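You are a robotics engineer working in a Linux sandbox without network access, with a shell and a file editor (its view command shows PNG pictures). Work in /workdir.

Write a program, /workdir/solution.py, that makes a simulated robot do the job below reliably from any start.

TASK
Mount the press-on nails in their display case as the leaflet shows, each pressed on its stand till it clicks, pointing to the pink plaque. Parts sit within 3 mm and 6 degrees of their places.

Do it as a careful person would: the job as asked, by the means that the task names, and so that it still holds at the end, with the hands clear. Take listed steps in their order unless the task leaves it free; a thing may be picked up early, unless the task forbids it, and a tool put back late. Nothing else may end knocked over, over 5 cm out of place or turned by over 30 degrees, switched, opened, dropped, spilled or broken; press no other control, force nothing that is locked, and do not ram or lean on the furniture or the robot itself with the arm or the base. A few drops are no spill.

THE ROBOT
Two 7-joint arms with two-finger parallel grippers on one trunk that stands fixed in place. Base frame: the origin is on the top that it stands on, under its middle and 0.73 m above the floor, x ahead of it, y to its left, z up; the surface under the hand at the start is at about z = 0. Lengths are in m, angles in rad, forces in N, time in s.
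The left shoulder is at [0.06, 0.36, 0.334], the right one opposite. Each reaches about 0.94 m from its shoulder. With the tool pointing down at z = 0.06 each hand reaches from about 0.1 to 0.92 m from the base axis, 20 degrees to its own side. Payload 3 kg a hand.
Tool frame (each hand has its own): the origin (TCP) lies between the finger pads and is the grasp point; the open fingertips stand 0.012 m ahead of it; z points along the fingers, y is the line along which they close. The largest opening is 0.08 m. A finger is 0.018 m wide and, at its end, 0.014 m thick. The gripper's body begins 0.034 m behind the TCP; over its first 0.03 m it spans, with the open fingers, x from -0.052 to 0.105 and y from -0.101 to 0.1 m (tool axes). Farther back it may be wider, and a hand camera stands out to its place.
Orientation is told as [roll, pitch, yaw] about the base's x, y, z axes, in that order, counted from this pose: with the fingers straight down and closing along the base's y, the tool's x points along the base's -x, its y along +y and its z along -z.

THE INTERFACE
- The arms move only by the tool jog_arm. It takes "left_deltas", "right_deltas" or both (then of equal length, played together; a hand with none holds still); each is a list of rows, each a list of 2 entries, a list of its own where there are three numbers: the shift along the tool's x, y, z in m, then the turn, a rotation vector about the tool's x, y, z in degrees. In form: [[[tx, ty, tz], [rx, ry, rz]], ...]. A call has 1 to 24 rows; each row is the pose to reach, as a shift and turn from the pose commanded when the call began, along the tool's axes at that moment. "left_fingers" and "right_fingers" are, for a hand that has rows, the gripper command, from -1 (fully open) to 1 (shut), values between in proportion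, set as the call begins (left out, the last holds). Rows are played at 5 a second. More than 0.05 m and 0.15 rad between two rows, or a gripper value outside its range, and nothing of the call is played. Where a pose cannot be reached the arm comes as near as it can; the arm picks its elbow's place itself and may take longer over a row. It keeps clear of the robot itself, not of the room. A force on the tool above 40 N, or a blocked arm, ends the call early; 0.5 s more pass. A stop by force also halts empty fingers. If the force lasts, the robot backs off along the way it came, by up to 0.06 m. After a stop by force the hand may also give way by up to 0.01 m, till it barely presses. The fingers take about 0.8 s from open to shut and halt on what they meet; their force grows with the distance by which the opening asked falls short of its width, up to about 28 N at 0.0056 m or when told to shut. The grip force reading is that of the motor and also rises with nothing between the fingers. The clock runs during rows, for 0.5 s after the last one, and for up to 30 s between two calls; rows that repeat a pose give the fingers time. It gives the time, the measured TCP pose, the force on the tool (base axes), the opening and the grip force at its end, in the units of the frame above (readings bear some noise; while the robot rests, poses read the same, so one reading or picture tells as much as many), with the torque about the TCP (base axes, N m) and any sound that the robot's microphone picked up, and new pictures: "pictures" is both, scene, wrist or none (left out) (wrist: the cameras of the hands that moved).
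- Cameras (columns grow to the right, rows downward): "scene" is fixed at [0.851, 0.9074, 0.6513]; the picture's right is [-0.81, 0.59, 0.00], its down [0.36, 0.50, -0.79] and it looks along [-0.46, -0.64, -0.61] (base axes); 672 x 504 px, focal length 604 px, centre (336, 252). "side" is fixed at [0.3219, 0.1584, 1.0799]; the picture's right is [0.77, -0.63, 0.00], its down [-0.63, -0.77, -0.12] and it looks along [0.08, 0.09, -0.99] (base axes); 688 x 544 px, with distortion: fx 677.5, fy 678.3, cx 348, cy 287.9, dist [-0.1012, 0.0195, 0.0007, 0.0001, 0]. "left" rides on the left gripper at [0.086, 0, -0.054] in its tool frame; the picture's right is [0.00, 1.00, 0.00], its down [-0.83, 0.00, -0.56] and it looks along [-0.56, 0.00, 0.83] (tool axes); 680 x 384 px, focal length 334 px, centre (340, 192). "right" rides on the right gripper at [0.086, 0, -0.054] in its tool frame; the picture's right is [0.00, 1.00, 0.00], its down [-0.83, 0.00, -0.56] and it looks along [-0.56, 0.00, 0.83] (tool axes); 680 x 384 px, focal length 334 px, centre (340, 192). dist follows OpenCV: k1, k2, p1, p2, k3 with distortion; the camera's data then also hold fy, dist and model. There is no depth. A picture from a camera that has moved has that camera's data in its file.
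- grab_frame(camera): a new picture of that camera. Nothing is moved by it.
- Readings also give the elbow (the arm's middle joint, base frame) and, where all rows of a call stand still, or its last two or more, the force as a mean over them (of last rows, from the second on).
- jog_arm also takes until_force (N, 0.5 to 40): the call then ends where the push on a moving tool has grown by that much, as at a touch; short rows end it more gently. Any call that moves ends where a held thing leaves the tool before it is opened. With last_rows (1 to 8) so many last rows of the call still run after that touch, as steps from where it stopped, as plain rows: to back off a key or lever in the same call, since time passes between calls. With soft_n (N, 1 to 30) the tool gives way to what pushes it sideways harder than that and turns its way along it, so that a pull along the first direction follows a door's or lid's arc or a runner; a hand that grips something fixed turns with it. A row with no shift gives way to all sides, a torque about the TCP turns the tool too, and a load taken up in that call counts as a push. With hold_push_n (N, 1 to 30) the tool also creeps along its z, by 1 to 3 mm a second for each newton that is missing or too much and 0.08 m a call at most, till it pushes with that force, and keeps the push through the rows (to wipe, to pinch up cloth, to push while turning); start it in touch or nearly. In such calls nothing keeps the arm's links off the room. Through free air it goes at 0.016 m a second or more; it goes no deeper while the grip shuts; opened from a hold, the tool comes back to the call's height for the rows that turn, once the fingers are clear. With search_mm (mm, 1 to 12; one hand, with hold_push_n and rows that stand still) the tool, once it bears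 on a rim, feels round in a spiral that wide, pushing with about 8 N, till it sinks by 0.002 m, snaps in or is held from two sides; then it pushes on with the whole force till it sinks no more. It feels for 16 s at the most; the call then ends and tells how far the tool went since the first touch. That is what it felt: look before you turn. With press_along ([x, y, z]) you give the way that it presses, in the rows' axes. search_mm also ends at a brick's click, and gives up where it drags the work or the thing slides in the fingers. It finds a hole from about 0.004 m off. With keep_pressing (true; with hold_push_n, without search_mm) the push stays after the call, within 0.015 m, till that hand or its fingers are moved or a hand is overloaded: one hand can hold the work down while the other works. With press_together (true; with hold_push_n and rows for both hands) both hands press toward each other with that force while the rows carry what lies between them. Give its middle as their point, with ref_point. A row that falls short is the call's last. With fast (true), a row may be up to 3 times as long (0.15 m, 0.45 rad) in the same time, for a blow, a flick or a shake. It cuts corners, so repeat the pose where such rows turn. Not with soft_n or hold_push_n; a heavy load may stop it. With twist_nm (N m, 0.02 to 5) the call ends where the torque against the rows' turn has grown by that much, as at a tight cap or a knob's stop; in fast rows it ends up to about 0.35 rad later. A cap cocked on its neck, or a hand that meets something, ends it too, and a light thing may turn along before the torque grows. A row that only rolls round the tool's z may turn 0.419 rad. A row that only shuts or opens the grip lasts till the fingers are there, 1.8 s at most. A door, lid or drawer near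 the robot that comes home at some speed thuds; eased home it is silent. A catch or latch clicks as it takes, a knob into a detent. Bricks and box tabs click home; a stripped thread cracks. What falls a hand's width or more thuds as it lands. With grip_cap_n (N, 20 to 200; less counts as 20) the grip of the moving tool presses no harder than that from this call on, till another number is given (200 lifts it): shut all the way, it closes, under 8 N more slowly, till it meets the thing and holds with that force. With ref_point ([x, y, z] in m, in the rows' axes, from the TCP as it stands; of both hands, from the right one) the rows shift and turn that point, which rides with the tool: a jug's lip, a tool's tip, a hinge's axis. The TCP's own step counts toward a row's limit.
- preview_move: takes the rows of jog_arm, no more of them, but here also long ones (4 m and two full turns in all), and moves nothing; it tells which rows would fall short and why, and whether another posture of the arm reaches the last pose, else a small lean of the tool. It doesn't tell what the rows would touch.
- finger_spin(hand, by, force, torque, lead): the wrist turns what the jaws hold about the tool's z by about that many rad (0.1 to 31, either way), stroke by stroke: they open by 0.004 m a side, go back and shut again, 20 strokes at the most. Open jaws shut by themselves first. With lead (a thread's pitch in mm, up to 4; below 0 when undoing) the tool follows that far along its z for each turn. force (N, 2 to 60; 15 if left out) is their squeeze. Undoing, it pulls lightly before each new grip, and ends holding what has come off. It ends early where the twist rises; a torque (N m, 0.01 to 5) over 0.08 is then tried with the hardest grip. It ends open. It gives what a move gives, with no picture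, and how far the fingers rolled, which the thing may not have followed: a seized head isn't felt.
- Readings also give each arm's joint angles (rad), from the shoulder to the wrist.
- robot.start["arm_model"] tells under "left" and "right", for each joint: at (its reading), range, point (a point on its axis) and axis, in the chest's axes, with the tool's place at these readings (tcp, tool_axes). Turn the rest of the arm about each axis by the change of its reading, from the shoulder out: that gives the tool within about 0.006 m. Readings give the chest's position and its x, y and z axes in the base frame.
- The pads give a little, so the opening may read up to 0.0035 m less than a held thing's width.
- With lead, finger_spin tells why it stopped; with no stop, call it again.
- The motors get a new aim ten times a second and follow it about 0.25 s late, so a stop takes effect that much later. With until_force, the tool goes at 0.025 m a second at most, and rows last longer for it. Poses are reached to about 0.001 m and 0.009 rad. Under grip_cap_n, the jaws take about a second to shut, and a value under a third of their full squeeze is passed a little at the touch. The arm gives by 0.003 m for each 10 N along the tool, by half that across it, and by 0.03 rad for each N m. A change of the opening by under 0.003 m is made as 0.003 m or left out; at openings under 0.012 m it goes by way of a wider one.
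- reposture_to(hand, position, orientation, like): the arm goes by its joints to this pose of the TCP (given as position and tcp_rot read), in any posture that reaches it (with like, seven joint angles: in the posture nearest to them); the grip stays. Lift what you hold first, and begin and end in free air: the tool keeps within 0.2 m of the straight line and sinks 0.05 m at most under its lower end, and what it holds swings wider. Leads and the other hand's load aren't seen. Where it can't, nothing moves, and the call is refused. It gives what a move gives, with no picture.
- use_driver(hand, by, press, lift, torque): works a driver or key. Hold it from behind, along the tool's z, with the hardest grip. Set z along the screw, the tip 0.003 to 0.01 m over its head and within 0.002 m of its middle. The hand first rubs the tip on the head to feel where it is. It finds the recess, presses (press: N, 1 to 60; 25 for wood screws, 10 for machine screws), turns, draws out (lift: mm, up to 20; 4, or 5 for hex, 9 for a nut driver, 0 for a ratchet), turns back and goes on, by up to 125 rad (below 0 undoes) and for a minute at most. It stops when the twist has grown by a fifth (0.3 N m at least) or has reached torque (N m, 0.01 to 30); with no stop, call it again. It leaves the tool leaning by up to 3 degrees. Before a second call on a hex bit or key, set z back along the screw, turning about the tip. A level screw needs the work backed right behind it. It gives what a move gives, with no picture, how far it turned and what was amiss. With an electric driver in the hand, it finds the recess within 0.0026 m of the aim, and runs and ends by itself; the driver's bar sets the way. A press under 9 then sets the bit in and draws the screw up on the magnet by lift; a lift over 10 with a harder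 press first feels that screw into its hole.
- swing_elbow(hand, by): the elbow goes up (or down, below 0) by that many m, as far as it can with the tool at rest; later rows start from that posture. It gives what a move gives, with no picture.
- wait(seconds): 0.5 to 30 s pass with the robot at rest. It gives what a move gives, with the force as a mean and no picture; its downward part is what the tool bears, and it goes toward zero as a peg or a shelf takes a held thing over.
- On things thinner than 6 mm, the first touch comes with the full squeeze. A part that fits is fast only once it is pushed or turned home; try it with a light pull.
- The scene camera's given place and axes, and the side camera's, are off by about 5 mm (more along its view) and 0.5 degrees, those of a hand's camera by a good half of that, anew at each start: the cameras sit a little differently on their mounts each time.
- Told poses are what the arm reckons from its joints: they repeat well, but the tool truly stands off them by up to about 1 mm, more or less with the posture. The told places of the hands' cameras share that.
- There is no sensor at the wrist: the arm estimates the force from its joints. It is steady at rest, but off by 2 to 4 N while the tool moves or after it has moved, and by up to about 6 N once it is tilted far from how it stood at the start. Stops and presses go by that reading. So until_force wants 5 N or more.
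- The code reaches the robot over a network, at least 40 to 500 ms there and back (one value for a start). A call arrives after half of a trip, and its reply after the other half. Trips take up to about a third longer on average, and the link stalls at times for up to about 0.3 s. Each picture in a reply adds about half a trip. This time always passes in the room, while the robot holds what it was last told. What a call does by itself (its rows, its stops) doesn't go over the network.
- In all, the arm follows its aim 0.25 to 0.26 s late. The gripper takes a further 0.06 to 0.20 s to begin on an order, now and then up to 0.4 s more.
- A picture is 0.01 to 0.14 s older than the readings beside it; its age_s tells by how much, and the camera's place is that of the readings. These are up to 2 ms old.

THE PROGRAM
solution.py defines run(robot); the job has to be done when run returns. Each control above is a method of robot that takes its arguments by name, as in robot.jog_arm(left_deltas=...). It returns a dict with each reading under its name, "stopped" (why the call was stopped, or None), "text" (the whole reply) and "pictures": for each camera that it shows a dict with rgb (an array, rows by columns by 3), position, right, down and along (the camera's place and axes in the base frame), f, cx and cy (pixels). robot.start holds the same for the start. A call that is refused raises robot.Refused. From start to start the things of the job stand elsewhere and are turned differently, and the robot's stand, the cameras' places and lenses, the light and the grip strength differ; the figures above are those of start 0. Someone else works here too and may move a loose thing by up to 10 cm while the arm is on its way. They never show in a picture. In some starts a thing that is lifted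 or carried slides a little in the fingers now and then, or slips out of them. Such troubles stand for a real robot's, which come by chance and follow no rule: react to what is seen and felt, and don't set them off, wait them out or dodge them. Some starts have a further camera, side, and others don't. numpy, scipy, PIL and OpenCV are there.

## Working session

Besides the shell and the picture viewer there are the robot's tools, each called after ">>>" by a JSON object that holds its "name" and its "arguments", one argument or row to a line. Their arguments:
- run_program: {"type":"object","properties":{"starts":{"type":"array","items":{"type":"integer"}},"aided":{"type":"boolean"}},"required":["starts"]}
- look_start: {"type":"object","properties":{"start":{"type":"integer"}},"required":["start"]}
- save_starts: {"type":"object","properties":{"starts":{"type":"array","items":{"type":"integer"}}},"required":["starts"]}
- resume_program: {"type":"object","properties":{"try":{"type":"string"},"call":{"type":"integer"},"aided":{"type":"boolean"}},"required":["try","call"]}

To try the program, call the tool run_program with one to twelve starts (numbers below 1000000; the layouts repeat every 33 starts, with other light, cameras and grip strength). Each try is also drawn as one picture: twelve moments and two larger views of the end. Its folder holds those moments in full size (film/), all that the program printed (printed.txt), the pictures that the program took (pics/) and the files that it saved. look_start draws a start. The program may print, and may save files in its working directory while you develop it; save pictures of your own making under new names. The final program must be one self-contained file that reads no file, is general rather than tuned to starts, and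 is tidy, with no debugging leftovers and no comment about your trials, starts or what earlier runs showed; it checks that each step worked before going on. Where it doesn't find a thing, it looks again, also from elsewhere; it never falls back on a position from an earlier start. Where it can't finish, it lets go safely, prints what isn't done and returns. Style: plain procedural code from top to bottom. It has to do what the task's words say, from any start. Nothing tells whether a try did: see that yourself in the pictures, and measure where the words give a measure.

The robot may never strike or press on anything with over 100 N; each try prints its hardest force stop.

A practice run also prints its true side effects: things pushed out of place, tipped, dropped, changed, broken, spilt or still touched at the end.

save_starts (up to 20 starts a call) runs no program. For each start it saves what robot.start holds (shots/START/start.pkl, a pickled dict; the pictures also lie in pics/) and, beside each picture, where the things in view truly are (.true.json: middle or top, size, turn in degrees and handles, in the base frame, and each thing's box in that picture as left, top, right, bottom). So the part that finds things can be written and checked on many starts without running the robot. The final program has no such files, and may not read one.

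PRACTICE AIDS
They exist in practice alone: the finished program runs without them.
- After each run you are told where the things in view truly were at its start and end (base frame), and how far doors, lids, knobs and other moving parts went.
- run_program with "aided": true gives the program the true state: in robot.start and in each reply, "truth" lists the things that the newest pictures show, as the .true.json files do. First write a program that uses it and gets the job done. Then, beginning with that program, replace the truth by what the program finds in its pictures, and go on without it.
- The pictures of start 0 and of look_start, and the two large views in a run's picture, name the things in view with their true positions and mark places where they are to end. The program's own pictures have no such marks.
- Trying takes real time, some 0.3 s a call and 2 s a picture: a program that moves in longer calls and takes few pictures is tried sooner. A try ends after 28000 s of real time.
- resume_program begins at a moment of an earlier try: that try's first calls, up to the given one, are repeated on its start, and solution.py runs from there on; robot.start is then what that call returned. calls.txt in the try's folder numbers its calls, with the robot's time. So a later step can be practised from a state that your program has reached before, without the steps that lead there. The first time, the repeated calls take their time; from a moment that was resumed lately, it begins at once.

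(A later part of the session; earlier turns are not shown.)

```bash
cd /workdir && ls && wc -l src/*.py && cat src/a_arm.py src/b_things.py
```

```text
dev
old
pics
runs
shots
solution.py
src
start0
  204 src/a_arm.py
  150 src/b_things.py
  254 src/c_plan.py
  188 src/d_move.py
  234 src/e_see.py
  312 src/f_find.py
  416 src/g_job.py
 1758 total
"""Mounts the press-on nails in their display case: five stands, five nails, then the cover."""
import collections
import itertools
import math

import cv2
import numpy as np
from scipy.sparse.csgraph import dijkstra
from scipy.spatial.transform import Rotation

state = {}


class Trouble(Exception):
    """A step didn't go as it should."""


# ---------------------------------------------------------------- poses, as 4 x 4 matrices

def turn(axis, angle):
    """Rotation matrices about a coordinate axis."""
    cos, sin = np.cos(angle), np.sin(angle)
    i, j = (axis + 1) % 3, (axis + 2) % 3
    matrix = np.zeros(np.shape(angle) + (3, 3))
    matrix[..., axis, axis] = 1
    matrix[..., i, i] = matrix[..., j, j] = cos
    matrix[..., j, i] = sin
    matrix[..., i, j] = -sin
    return matrix


def pose_from(place, axes):
    pose = np.eye(4)
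    pose[:3, :3], pose[:3, 3] = axes, place
    return pose


def at(x=0.0, y=0.0, z=0.0, yaw=0.0, pitch=0.0, roll=0.0):
    return pose_from((x, y, z), turn(2, yaw) @ turn(1, pitch) @ turn(0, roll))


def nudge(change):
    """The pose for a shift and a rotation vector."""
    return pose_from(change[:3], Rotation.from_rotvec(change[3:]).as_matrix())


def between(start, end):
    """The shift and rotation vector from one pose to another, in the axes of the first."""
    change = inverse(start) @ end
    return np.r_[change[:3, 3], Rotation.from_matrix(change[:3, :3]).as_rotvec()]


def inverse(pose):
    return pose_from(-pose[:3, 3] @ pose[:3, :3], pose[:3, :3].T)


def placed(pose, points):
    return np.asarray(points) @ pose[:3, :3].T + pose[:3, 3]


def yaw_of(pose):
    return math.atan2(pose[1, 0], pose[0, 0])


def apart(first, second):
    """The distance between two poses, seen from above."""
    return np.linalg.norm(first[:2, 3] - second[:2, 3])


def difference(first, second):
    """How far one pose is from another; a turn counts as the shift of a point 0.05 m away."""
    return np.linalg.norm(between(first, second) * (1, 1, 1, 0.05, 0.05, 0.05))


def turned(pose, count):
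    """A pose at several turns about the upright line through it."""
    return [pose_from(pose[:3, 3], turn(2, yaw) @ pose[:3, :3]) for yaw in np.linspace(0, 2 * math.pi, count, endpoint=False)]


def wrap(angle):
    return (angle + math.pi) % (2 * math.pi) - math.pi


# ---------------------------------------------------------------- the robot

SIDE = {"left": 1, "right": -1}
OTHER = {"left": "right", "right": "left"}
LOW = np.array([-2.862, -1.728, -2.862, 0.105, -2.862, -0.576, -3.648])
HIGH = np.array([2.862, 1.728, 2.862, 3.037, 2.862, 3.124, 2.077])
UPPER_ARM = np.array([0.0825, 0, 0.316])
FOREARM = np.array([-0.0825, 0, 0.384])
WRIST = np.array([-0.088, 0, 0.2072])
DOWNWARD = at(pitch=math.pi)
CAMERA = at(0.0864, 0, -0.0538, pitch=-0.597) @ at(yaw=math.pi / 2)

# Balls that fill an arm: link, place in the link's axes, radius.
ARM_BALLS = np.array(
    [[0, 0, 0.07, 0, 0.06], [0, 0, -0.07, 0, 0.06], [0, 0, 0, -0.08, 0.06], [1, 0, 0, 0.08, 0.065],
     [1, 0, 0, 0.16, 0.058], [2, -0.065, 0, -0.08, 0.058], [2, 0, 0.05, 0, 0.06], [2, 0, -0.05, 0, 0.06],
     [3, -0.05, 0, 0.06, 0.06], [3, -0.0825, 0, 0.12, 0.058], [3, -0.0825, 0, 0.18, 0.058],
     [4, 0, 0.06, -0.15, 0.04], [4, 0, 0.085, -0.08, 0.035], [4, 0, 0.08, 0, 0.05], [4, 0, 0, 0, 0.052],
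     [5, -0.045, 0, 0, 0.048], [5, -0.088, 0, -0.035, 0.048], [5, -0.088, 0, 0.02, 0.048],
     [6, 0, 0, -0.125, 0.046], [6, 0, 0.06, -0.125, 0.032], [6, -0.034, 0, -0.052, 0.02],
     [6, -0.034, 0, -0.075, 0.02], [6, 0.05, 0, -0.09, 0.022], [6, 0.09, 0, -0.06, 0.025]]
    + [[6, 0, y, -0.072, 0.03] for y in np.linspace(-0.07, 0.07, 5)]
    + [[6, 0, y, -0.052, 0.018] for y in np.linspace(-0.083, 0.083, 7)])
# Balls that fill the arms' feet and the mast between them: place, radius.
TRUNK_BALLS = np.array(
    [[x, 0.36 * side, z, radius] for side in (1, -1) for x, z, radius in
     ((0.06, 0.03, 0.075), (0.06, 0.09, 0.068), (0.06, 0.16, 0.085), (0.06, 0.22, 0.068), (-0.02, 0.04, 0.09))]
    + [[0.02 - 0.2 * z, 0, z, 0.015] for z in np.arange(0.1, 1.1, 0.035)])


def shoulder(hand):
    return np.array([0.06, 0.36 * SIDE[hand], 0.334])


def link_frames(hand, joints):
    """Origin and axes of the seven links; the last is the tool."""
    axes = [np.eye(3)]
    for i in range(7):
        angle = joints[..., i]
        axes.append(axes[-1] @ (turn(1, angle) if i % 2 else turn(2, -SIDE[hand] * angle)))
    root = shoulder(hand) + 0 * axes[1][..., 0]
    elbow = root + axes[3] @ UPPER_ARM
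    wrist = elbow + axes[4] @ FOREARM
    return list(zip([root, root, elbow, elbow, wrist, wrist, wrist + axes[6] @ WRIST], axes[1:]))


def postures(hand, tool):
    """The joint angles that give this tool pose, for many angles of the last joint."""
    sign = -SIDE[hand]
    q7 = np.arange(LOW[6] + 0.03, HIGH[6], 0.05)
    sixth = tool[:3, :3] @ turn(2, -sign * q7)
    span = tool[:3, 3] - sixth @ WRIST - shoulder(hand)
    a, b = np.linalg.norm(UPPER_ARM), np.linalg.norm(FOREARM)
    bend = math.atan2(UPPER_ARM[0], UPPER_ARM[2]) - math.atan2(FOREARM[0], FOREARM[2])
    with np.errstate(invalid="ignore"):
        q4 = bend + np.arccos(((span ** 2).sum(1) - a * a - b * b) / (2 * a * b))
        span4 = turn(1, -q4) @ UPPER_ARM + FOREARM
        span6 = np.einsum("nij,ni->nj", sixth, span)
        twist = np.arcsin(-span6[:, 1] / span4[:, 0])
    found = []
    for q5 in (twist, math.pi - twist):
        q6 = np.arctan2(span4[:, 0] * np.cos(q5), span4[:, 2]) - np.arctan2(span6[:, 0], span6[:, 2])
        third = sixth @ turn(1, -q6) @ turn(2, -q5) @ turn(1, -q4)
        for s in (1, -1):
            q1 = np.arctan2(s * third[:, 1, 2], s * third[:, 0, 2])
            q2 = s * np.arccos(np.clip(third[:, 2, 2], -1, 1))
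            q3 = np.arctan2(s * third[:, 2, 1], -s * third[:, 2, 0])
            found.append(np.stack([sign * q1, q2, sign * q3, q4, sign * q5, q6, q7], 1))
    middle = (LOW + HIGH) / 2
    joints = middle + wrap(np.concatenate(found) - middle)
    return joints[((joints > LOW) & (joints < HIGH)).all(1)]


def lowered(hand, joints, depth):
    """The postures to which a jog straight down leads, as it turns the joints no more than it has to."""
    for _ in range(4):
        frames = link_frames(hand, joints)
        axes = np.stack([own[..., 1] if i % 2 else -SIDE[hand] * own[..., 2] for i, (_, own) in enumerate(frames)], 1)
        levers = frames[6][0][:, None] - np.stack([frames[i][0] for i in (0, 0, 0, 3, 4, 5, 6)], 1)
        motion = np.concatenate([np.cross(axes, levers), axes], -1)
        joints = joints - (motion @ np.linalg.inv(motion.swapaxes(1, 2) @ motion + 1e-6 * np.eye(6)))[..., 2] * depth / 4
    return joints


def arm_balls(hand, joints):
    """Where the arm's balls are; the left arm mirrors the right one up to the hand."""
    centres = []
    for link, (origin, axes) in enumerate(link_frames(hand, joints)):
        own = ARM_BALLS[ARM_BALLS[:, 0] == link, 1:4] * (1, 1 if link == 6 else -SIDE[hand], 1)
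        centres.append(origin[..., None, :] + own @ axes.swapaxes(-1, -2))
    return np.concatenate(centres, -2)


def gaps(centres, radii, others, other_radii):
    """For each posture, the smallest gap between two sets of balls."""
    squares = ((centres ** 2).sum(-1)[..., None] + (others ** 2).sum(-1)[..., None, :]
               - 2 * centres @ others.swapaxes(-1, -2))
    return (np.sqrt(np.abs(squares)) - radii[:, None] - other_radii).min((-1, -2))


def own_gap(hand, joints, other_joints):
    """For each posture, how far the arm stays from the rest of the robot."""
    centres, radii = arm_balls(hand, joints), ARM_BALLS[:, 4]
    others = np.vstack([TRUNK_BALLS[:, :3], arm_balls(OTHER[hand], other_joints)])
    outside_foot = (np.abs(centres - (0.019, -0.36 * SIDE[hand], 0.07)) - (0.113, 0.095, 0.07)).clip(0)
    return np.min([gaps(centres[:, 4:], radii[4:], others, np.r_[TRUNK_BALLS[:, 3], radii]),
                   gaps(centres[:, 13:], radii[13:], centres[:, :5], radii[:5]),
                   (np.linalg.norm(outside_foot, axis=-1) - radii).min(1) + 0.005], 0)


def joints_of(hand):
    return np.array(state["reading"][hand + "_joint angles"])


def tool_of(hand):
    roll, pitch, yaw = state["reading"][hand + "_tcp_rot"]
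    return at(*state["reading"][hand + "_position"], yaw, pitch, roll) @ DOWNWARD


def width_of(hand):
    return state["reading"][hand + "_width"]


# ---------------------------------------------------------------- the things

NAILS = ("red", "blue", "white", "purple", "green")  # as in the leaflet, from the left behind the plaque
STANDS = tuple(f"stand {number}" for number in range(5))
TABLE_EDGE, WALL = -0.29, 0.56
PITCH = 0.038
PLINTH = 0.014
ON_RIB = 0.0302
ON_STAND = 0.058
LYING = at(z=0.0107, pitch=1.8)


def box(length, width, bottom, top, y=0.0):
    """Points along the long edges of a box."""
    return np.array([[x, y + side * width / 2, z] for x in np.linspace(-length / 2, length / 2, 9)
                     for side in (-1, 1) for z in (bottom, top)])


def rings(*profile, x=0.0):
    """Points on circles round an upright axis, each given by radius and height."""
    return np.array([[x + radius * math.cos(angle), radius * math.sin(angle), z] for radius, z in profile
                     for angle in np.arange(0, 2 * math.pi, math.pi / 12)])


def part(tint, points, wall=0.0):
    """A convex piece of a shape. A flat one tops a wall this high, or is the mouth of a hole if below 0."""
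    return tint, points, wall


def shell(tint, width, stations=slice(None)):
    """The two halves of a nail, which arches over its x and points along its -y."""
    outline = ((0.0148, 0.42), (0.0125, 0.75), (0.009, 0.95), (0.003, 1), (-0.003, 0.94), (-0.0075, 0.77),
               (-0.011, 0.56), (-0.015, 0.17))
    half = np.array([[out * width / 2, y, top - 0.0064 * out ** 1.6 - 4.8 * y ** 2]
                     for y, share in outline[stations] for out in np.linspace(0, share, 4) for top in (0.003, 0.0039)])
    return [part(tint, half), part(tint, half * (-1, 1, 1))]


def finger_pads(width):
    corners = ((0.0091, -0.0054), (0.0089, 0.0092), (0.0057, 0.012))
    pad = np.array([[way * x, width / 2 + y, z] for x, z in corners
                    for way, back in ((1, 0.0093), (-1, 0.0081)) for y in (0.0002, back)])
    return [part("dark", pad), part("dark", pad * (1, -1, 1))]


# Each shape lists its parts from the bottom up.
SHAPES = {
    "leaflet": [part("pale", box(0.42, 0.193, 0, 0)),
                part("pale", np.vstack([box(0.42, 0.193, 0, 0), box(0.42, 0.04, 0.265, 0.265, 0.0765)]))],
    "base": [part("dark", box(0.2255, 0.0695, PLINTH, PLINTH), PLINTH),
             part("plaque", box(0.101, 0.007, PLINTH, PLINTH, -0.0307), PLINTH),
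             part("white", box(0.2032, 0.0472, 0.021, 0.021), 0.007)]
    + [part("dark", rings((0.0112, 0.021), x=index * PITCH), -0.007) for index in range(-2, 3)],
    "rack": [part("wood", box(0.124, 0.16, 0.01, 0.01), 0.003)],
    "cover": [part("cover", box(0.21, 0.054, 0, 0.068))],
    "stand": [part("gold", rings((0.011, 0.0011), (0.011, 0.0075))),
              part("gold", rings((0.006, 0.0075), (0.006, 0.0295), (0.0025, 0.033))),
              part("gold", rings((0.0024, 0.033), (0.0024, 0.043))),
              part("white", rings((0.0026, 0.043), (0.0026, 0.0444), (0.0012, 0.047)))],
    "red": shell("red", 0.0177),
    "blue": shell("blue", 0.0149),
    "white": shell("pale", 0.0161),
    "purple": shell("purple", 0.0149, slice(6)) + shell("pale", 0.0149, slice(5, None)),
    "green": shell("green", 0.0137)}
RIB = box(0.004, 0.03, -0.02, 0)
COVER_RIM = ([part("rim", box(0.2102, 0.003, 0, 0.0027, side * 0.0257)) for side in (1, -1)]
             + [part("rim", box(0.003, 0.0544, 0, 0.0027) + (side * 0.1036, 0, 0)) for side in (1, -1)])


def shape_of(name):
    return SHAPES[name.split()[0]]


def points_of(name):
    return np.vstack([points for _, points, _ in shape_of(name)])


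def is_upright(pose):
    return pose[2, 2] > 0.9


def grounded(name, pose):
    """A thing in the posture that it has in this pose, at the origin and touching the table."""
    return pose_from((0, 0, -(points_of(name) @ pose[2, :3]).min()), pose[:3, :3])


def seat(index):
    """Where a stand belongs, in the base's axes."""
    return at((index - 2) * PITCH, 0, PLINTH)


MAST_FOOT = rings((0.042, 0), (0.042, 0.09))
MAST_PLATE = box(0.184, 0.052, 0.09, 0.104) - (0.018, 0, 0)


def room_point(along, inward, height=0.0):
    """A point given along the wall and toward it."""
    return along * state["along"] + inward * state["inward"] + (0, 0, height)


def bounds(points, yaw=0.0, lean=0.0):
    """Six planes that bound some points and all below them; the one in front may lean back."""
    normals = np.array([[1, 0, 0], [-1, 0, 0], [0, 1, 0], [0, -1, 0], [0, 0, 1], [0, -math.cos(lean), math.sin(lean)]])
    normals = normals @ turn(2, yaw).T
    return np.c_[normals, (points @ normals.T).max(0)]


def free_ribs(things):
    """The rack's ribs from which the nails have been taken."""
    return [things["rack"] @ rib for rib in state["free ribs"] if "rack" in things]


def solids(things):
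    """Everything that an arm has to keep clear of."""
    wall = pose_from(room_point(0.3, WALL), np.c_[state["along"], state["inward"], (0, 0, 1)])
    blocks = [box(3, 1, 0, 2, 0.5), box(3, 0.22, 0, 0.13)]
    if "leaflet" not in things:
        blocks += [box(0.8, 0.55, 0, 0.27) + (0.15, 0, 0), box(3, 3, 0, 0.085)]
    shelf = np.array([[*-state["inward"], 0.13 - WALL]] * 3 + [[0, 0, -1, -0.71]] * 3)
    found = [shelf, bounds(MAST_FOOT), bounds(MAST_PLATE)] + [bounds(placed(wall, block), yaw_of(wall)) for block in blocks]
    for name, pose in things.items():
        points, yaw = points_of(name), yaw_of(pose)
        if name in STANDS and is_upright(pose):
            points, yaw = points[np.linalg.norm(points[:, :2], axis=1) < 0.007], yaw_of(things.get("base", pose))
        found.append(bounds(placed(pose, points), yaw, 0.52 if name == "leaflet" else 0.0))
    found += [bounds(placed(rib, RIB), yaw_of(rib)) for rib in free_ribs(things)]
    return np.array(found)


def without(things, *names):
    return {name: pose for name, pose in things.items() if name not in names}


def distance_to(planes, points):
    """How far each point is from the nearest of these solids."""
    over = points @ planes[..., :3].reshape(-1, 3).T - planes[..., 3].ravel()
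    return over.reshape(points.shape[:-1] + planes.shape[:2]).max(-1).min(-1)


def floor_under(point, planes):
    """The height of what lies below a point."""
    heights = np.arange(0, point[2], 0.0005)
    return heights[distance_to(planes, np.outer(heights, (0, 0, 1)) + point * (1, 1, 0)) <= 0].max(initial=0)


def place_of(name):
    """Where a nail or the cover belongs, in the base's axes."""
    return at(z=PLINTH) if name == "cover" else seat(NAILS.index(name)) @ at(0, -0.0018, ON_STAND - PLINTH)
```

```bash
cd /workdir && cat src/c_plan.py
```

```text
# ---------------------------------------------------------------- choosing postures

HOVER = at(z=0.09)
HAND_BALLS = ARM_BALLS[ARM_BALLS[:, 0] == 6, 1:]


def finger_balls(opening):
    return np.array([[0, side * (opening / 2 + out), z, radius] for side in (1, -1)
                     for out, z, radius in ((0.007, 0.004, 0.008), (0.013, -0.018, 0.012))])


def ball_gap(tools, balls, planes):
    """How far some balls that ride with the tool stay from these solids, over all the poses."""
    return min((distance_to(planes, placed(tool, balls[:, :3])) - balls[:, 3]).min() for tool in tools)


def room_gap(hand, joints, planes):
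    """For each posture, how far the arm stays from the room."""
    centres = arm_balls(hand, joints)[:, 3:]
    return (np.minimum(distance_to(planes, centres), centres[..., 2]) - ARM_BALLS[3:, 4]).min(1)


def rest_posture(hand):
    """Folded out of the other arm's way."""
    if hand == state["near"]:
        return np.array([-1.3, -0.1, 0, 2.3, 0, 0.95, -0.8])
    return np.array([0.15, -0.95, 0, 2.85, 0, 1.25, -0.6])


def awkwardness(hand, joints, planes, least_slack):
    """For each posture, how awkward it is; endless if it can't be used."""
    slack = np.minimum(joints - LOW, HIGH - joints).min(1)
    own, room = own_gap(hand, joints, rest_posture(OTHER[hand])), room_gap(hand, joints, planes)
    cost = (4 * np.maximum(0.25 - slack, 0) + 40 * np.maximum(0.05 - own, 0) + 500 * np.maximum(0.025 - own, 0)
            + 60 * np.maximum(0.015 - room, 0) + 0.5 * np.maximum(np.abs(joints[:, 4]) - 0.8, 0)
            + 0.3 * np.abs(joints[:, 2]) + 3 * np.maximum(0.8 - joints[:, 3], 0)
            + 4 * (np.abs(joints[:, 4]) > 2) * (joints[:, 3] > 2.75))
    return np.where((slack > least_slack) & (own > 0.013) & (room > 0.003) & (joints[:, 3] > 0.62), cost, np.inf)


def usable_postures(hand, tool, planes):
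    """The postures in which the arm can be sent to a tool pose, and what each costs."""
    joints = postures(hand, tool)
    joints = joints[(np.abs(joints[:, 2]) < 1.5) & (np.minimum(joints - LOW, HIGH - joints).min(1) > 0.14)]
    cost = awkwardness(hand, joints, planes, 0.14) if len(joints) else np.zeros(0)
    cost += 12 * sum(other == hand and apart(pose, tool) < 0.02 and np.trace(pose[:3, :3].T @ tool[:3, :3]) > 2.985
                     for other, pose in state["failed"])
    return joints[cost < np.inf], cost[cost < np.inf]


def reach(hand, tool, planes, opening):
    """The cost of working at a pose, and the posture from which to go down to it."""
    way = [at(z=rise) @ tool for rise in (0, 0.03, 0.06)]
    fingers = ball_gap(way, finger_balls(opening), planes)
    if fingers < 0.0005 or ball_gap(way, HAND_BALLS, planes) < 0.003:
        return np.inf, None
    high, high_cost = usable_postures(hand, HOVER @ tool, planes)
    if not len(high):
        return np.inf, None
    low = lowered(hand, high, HOVER[2, 3])
    cost = awkwardness(hand, low, planes, 0.05) + 0.5 * high_cost + 4 * np.maximum(np.abs(low - high).max(1) - 0.3, 0)
    return cost.min() + 60 * max(0.008 - fingers, 0), high[cost.argmin()] if cost.min() < np.inf else None


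def finger_drop(tool):
    """How far the fingertips reach below the tool's origin."""
    return -(box(0.017, 0, 0, 0.0123) @ tool[2, :3]).min()


def tips_at(point, yaw, lean, gap=0.0007):
    """The tool's pose with the fingertips down to a point; if it leans, their ends pass it by this gap."""
    tool = at(*point, yaw, lean) @ DOWNWARD @ at(lean and math.copysign(0.0085, lean) - gap / lean, 0, -0.0123)
    tool[2, 3] = point[2] + finger_drop(tool)
    return tool


def width_across(name):
    """The width of a thing where it is gripped."""
    return 2 * points_of(name)[:, 0].max() if name in NAILS else {"cover": 0.054, "base": 0.0695, "rack": 0.004}.get(name, 0.012)


def holds(name, pose, planes):
    """The ways to hold a thing as it rests: what each costs, the tool's pose in the thing's axes, the opening before."""
    lengthwise, spare, leans = pose[:3, 0], 0.022, (0, 0.25, -0.2)
    if name in NAILS:
        grips, lengthwise, spare = [(0, at(0, 0.002, -0.003))], pose[:3, 1], 0.008
        leans = (0, 0.15, -0.15, 0.3, -0.3, 0.45, -0.42, 0.6)[:8 if is_upright(pose) else 3]
    elif name in STANDS and is_upright(pose):
        grips, leans = [(0, at(z=0.021)), (2, at(z=0.027))], (0, 0.25, -0.25, 0.5, -0.45, 0.75, 1)
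    elif name in STANDS:
        grips, lengthwise, spare = [(0, at(z=0.0225))], pose[:3, 2], 0.012
        leans = (-0.42, -0.3, -0.15, 0, 0.3, 0.6)
    elif name == "cover":
        grips = [(30 * abs(x), at(x, 0, 0.052)) for x in (0, -0.03, 0.03, -0.06, 0.06, -0.09, 0.09)]
        leans += (0.5, -0.45, 0.75, 1)
    elif name == "base":
        grips = [(10 * abs(x), at(x, 0, 0.009)) for x in (0, -0.05, 0.05, -0.09, 0.09)]
    else:
        grips, spare = [(0, rib @ at(z=-0.007)) for rib in state["free ribs"]], 0.011
        lengthwise = pose[:3, :3] @ state["rib way"]
    found, opening = [], min(width_across(name) + spare, 0.08)
    itself = bounds(placed(pose, points_of(name)), yaw_of(pose))[None]
    for extra, grip in grips:
        point = (pose @ grip)[:3, 3]
        for yaw in math.atan2(lengthwise[1], lengthwise[0]) + np.array([0, math.pi]):
            floor = max(floor_under(placed(at(*point, yaw), (0, side * opening / 2, 0)), planes) for side in (1, -1))
            for lean in leans if floor < point[2] + 0.002 else ():
                tool = at(*point, yaw, lean) @ DOWNWARD @ at(z=-0.004)
                tool[2, 3] = max(tool[2, 3], floor + finger_drop(tool) + 0.001)
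                if name in NAILS and not is_perched(pose):
                    tool = tips_at((*point[:2], floor + 0.001), yaw, lean)
                if name != "cover" or ball_gap([tool], HAND_BALLS, itself) > 0.003:
                    found.append((extra + 3 * abs(lean), inverse(pose) @ tool, opening))
    return found


def rough_holds(name, pose, planes):
    """The ways to get a small thing out of a tight spot, gripped from any side."""
    points, found = placed(pose, points_of(name)), []
    for yaw, shift, lean in itertools.product(np.arange(0, 6.2, math.pi / 6), (0, 0.005, -0.005), (0, 0.3, -0.3, 0.6)):
        axes = turn(2, yaw_of(pose) + yaw)
        low, middle, high = np.linspace((points @ axes).min(0), (points @ axes).max(0), 3)
        tool = tips_at(axes @ (middle[0] + shift, middle[1], low[2] + 0.002), yaw_of(pose) + yaw, lean)
        if not (lean and shift):
            found.append((3 * abs(lean) + 200 * abs(shift) + 2 * abs(math.sin(2 * yaw)) + 50 * (high[1] - low[1]),
                          inverse(pose) @ tool, high[1] - low[1] + 0.007))
    return found


def touches(name, pose, planes):
    """The ways to set the shut fingertips on a nail's crest, right over its stand."""
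    return [(30 * abs(lean) + abs(math.cos(yaw)), tips_at((0, 0.0018, 0.0039), yaw, lean, 0.0002), 0)
            for yaw in np.arange(0, 6.2, math.pi / 6) for lean in (0, 0.1, -0.1, 0.25, -0.25, 0.45)]


def alike(name, pose):
    """The poses in which a thing is just as it is in this one."""
    return turned(pose, 24 if name in STANDS and is_upright(pose) else 2 if name == "cover" else 1)


def cheapest(hand, poses, hold, planes, opening):
    """Of some poses of a held thing, the handiest: its cost, the posture above it and the pose."""
    return min(((*reach(hand, pose @ hold, planes, opening), pose) for pose in poses), key=lambda option: option[0])


def obstacles(name, goal, things):
    """The solids for a hand that takes a thing to a goal: neither the thing nor the stand that it goes on."""
    return solids({other: pose for other, pose in things.items()
                   if other != name and (other not in STANDS or name not in NAILS or apart(pose, goal) > 0.005)})


def plan_transfer(name, goals, things, limit=np.inf, manner=holds):
    """The handiest way to take a thing to one of some goals, if there is one that costs less than the limit."""
    planes = obstacles(name, goals[0], things)
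    later = obstacles(name, goals[0], without(things, *riders(name)))
    ways = manner(name, things[name], planes)
    if len(alike(name, things[name])) > 1:
        ways = [way for way in ways if way[1][0, 0] < 0]
    options = [(extra + 0.6 * (hand != state["near"]), hand, hold, opening) for hand in SIDE for extra, hold, opening in ways]
    best = {"cost": np.inf}
    for extra, hand, hold, opening in sorted(options, key=lambda option: option[0]):
        if extra + 0.3 > min(best["cost"], limit):
            break
        pick, joints, pose = cheapest(hand, alike(name, things[name]), hold, planes, opening)
        if extra + pick < min(best["cost"], limit):
            put, _, goal = cheapest(hand, goals, hold, later, opening - 0.002)
            if extra + pick + put < min(best["cost"], limit):
                best = {"cost": extra + pick + put, "name": name, "hand": hand, "hold": hold, "opening": opening,
                        "joints": joints, "pose": pose, "goal": goal, "rough": manner is rough_holds}
    return best


def plan_meeting(hand, name, hold):
    """Where the two hands can face each other, with a nail's hollow side toward the hand that holds it.

    Gives that hand's posture, the other's posture a little way off, and the other's hold on the nail's ends."""
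    planes, other, options = solids(without(state["things"], name)), OTHER[hand], []
    for along, height, slant in itertools.product((0.36, 0.48), (0.17, 0.28), (0, 0.4, 0.8)):
        for spin in np.arange(0.2, 6.2, math.pi / 4):
            nail = (at(*room_point(along, 0.08, height), -SIDE[state["near"]] * slant, roll=SIDE[hand] * math.pi / 2)
                    @ at(yaw=spin))
            giving, giving_cost = usable_postures(hand, nail @ hold, planes)
            for ends in turned(at(z=0.007) @ DOWNWARD, 2) if len(giving) else ():
                waiting, waiting_cost = usable_postures(other, nail @ ends @ at(z=-0.09), planes)
                taking_cost = usable_postures(other, nail @ ends, planes)[1]
                if len(waiting) and len(taking_cost):
                    options.append((giving_cost.min() + waiting_cost.min() + taking_cost.min() + 5 * height,
                                    giving[giving_cost.argmin()], waiting[waiting_cost.argmin()], ends))
    if not options:
        raise Trouble("the hands can't meet")
    log("meeting cost %.1f" % min(option[0] for option in options))
    return min(options, key=lambda option: option[0])[1:]


def free_spots(name, room):
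    """Places on the table this far from everything else: near the thing, near the base and between the arms."""
    things, found = state["things"], []
    spots = np.array([room_point(along, inward, 0.005) for along in np.arange(0.05, 0.85, 0.04)
                      for inward in np.arange(TABLE_EDGE + 0.14, 0.32, 0.04)])
    feet = np.linalg.norm(spots[:, None, :2] - TRUNK_BALLS[[0, 5, 10], :2], axis=-1).min(1)
    lack = np.maximum(room - distance_to(solids(without(things, name)), spots), 0) + np.maximum(0.3 - feet, 0) / 2
    for middle in (things[name][:3, 3], things["base"][:3, 3], (0.4, 0, 0), (0.4, 0, 0)):
        spot = spots[(10 * lack + np.linalg.norm(spots - middle, axis=1)).argmin()]
        found.append(at(*spot[:2]))
        lack[np.linalg.norm(spots - spot, axis=1) < 0.09] = np.inf
    return found


def riders(name):
    """The nails that go with a thing when it is slid."""
    things = state["things"]
    return [nail for nail in NAILS if name == "rack" and nail in things and is_on_rib(things[nail])]


def moved_to(name, pose):
    """The things as they would be with one of them elsewhere."""
    things = state["things"]
    return {**things, **{other: pose @ inverse(things[name]) @ things[other] for other in [name] + riders(name)}}


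def is_on_rib(pose):
    rack = state["things"].get("rack")
    return rack is not None and apart(pose, rack) < 0.085 and abs(pose[2, 3] - ON_RIB) < 0.005


def is_perched(pose):
    """Whether a nail rests on a rib or on a stand."""
    return is_on_rib(pose) or abs(pose[2, 3] - ON_STAND) < 0.005


def has_fallen(name):
    """Whether a stand or a nail has left its first place and lies about."""
    return name in NAILS + STANDS and name in state["last seen"] and not is_perched(state["things"][name])


def small_shifts(name):
    """Poses to which the base or the rack can be slid while staying close to where it was found."""
    home, things = state["home"][name], state["things"]
    others = solids(without(things, name, *riders("rack")))
    rim = points_of(name) * (1, 1, 0) + (0, 0, 0.005)
    poses = [at(0.04 * math.cos(way), 0.04 * math.sin(way)) @ home @ at(yaw=yaw)
             for yaw in (0, 0.22, -0.22, 0.42, -0.42) for way in np.arange(0, 6.2, math.pi / 4)]
    poses += [home @ at(yaw=yaw) for yaw in (0.42, -0.42)]

    def gap(pose):
        points = placed(pose, rim)
        feet = np.linalg.norm(points[:, None, :2] - TRUNK_BALLS[:10, :2], axis=-1) - TRUNK_BALLS[:10, 3]
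        return min(distance_to(others, points).min(), feet.min())

    needed = min(0.008, gap(things[name]) - 0.001)
    return [pose for pose in poses
            if all(gap(things[name] @ nudge(share * between(things[name], pose))) > needed for share in (0.35, 0.7, 1))]
```

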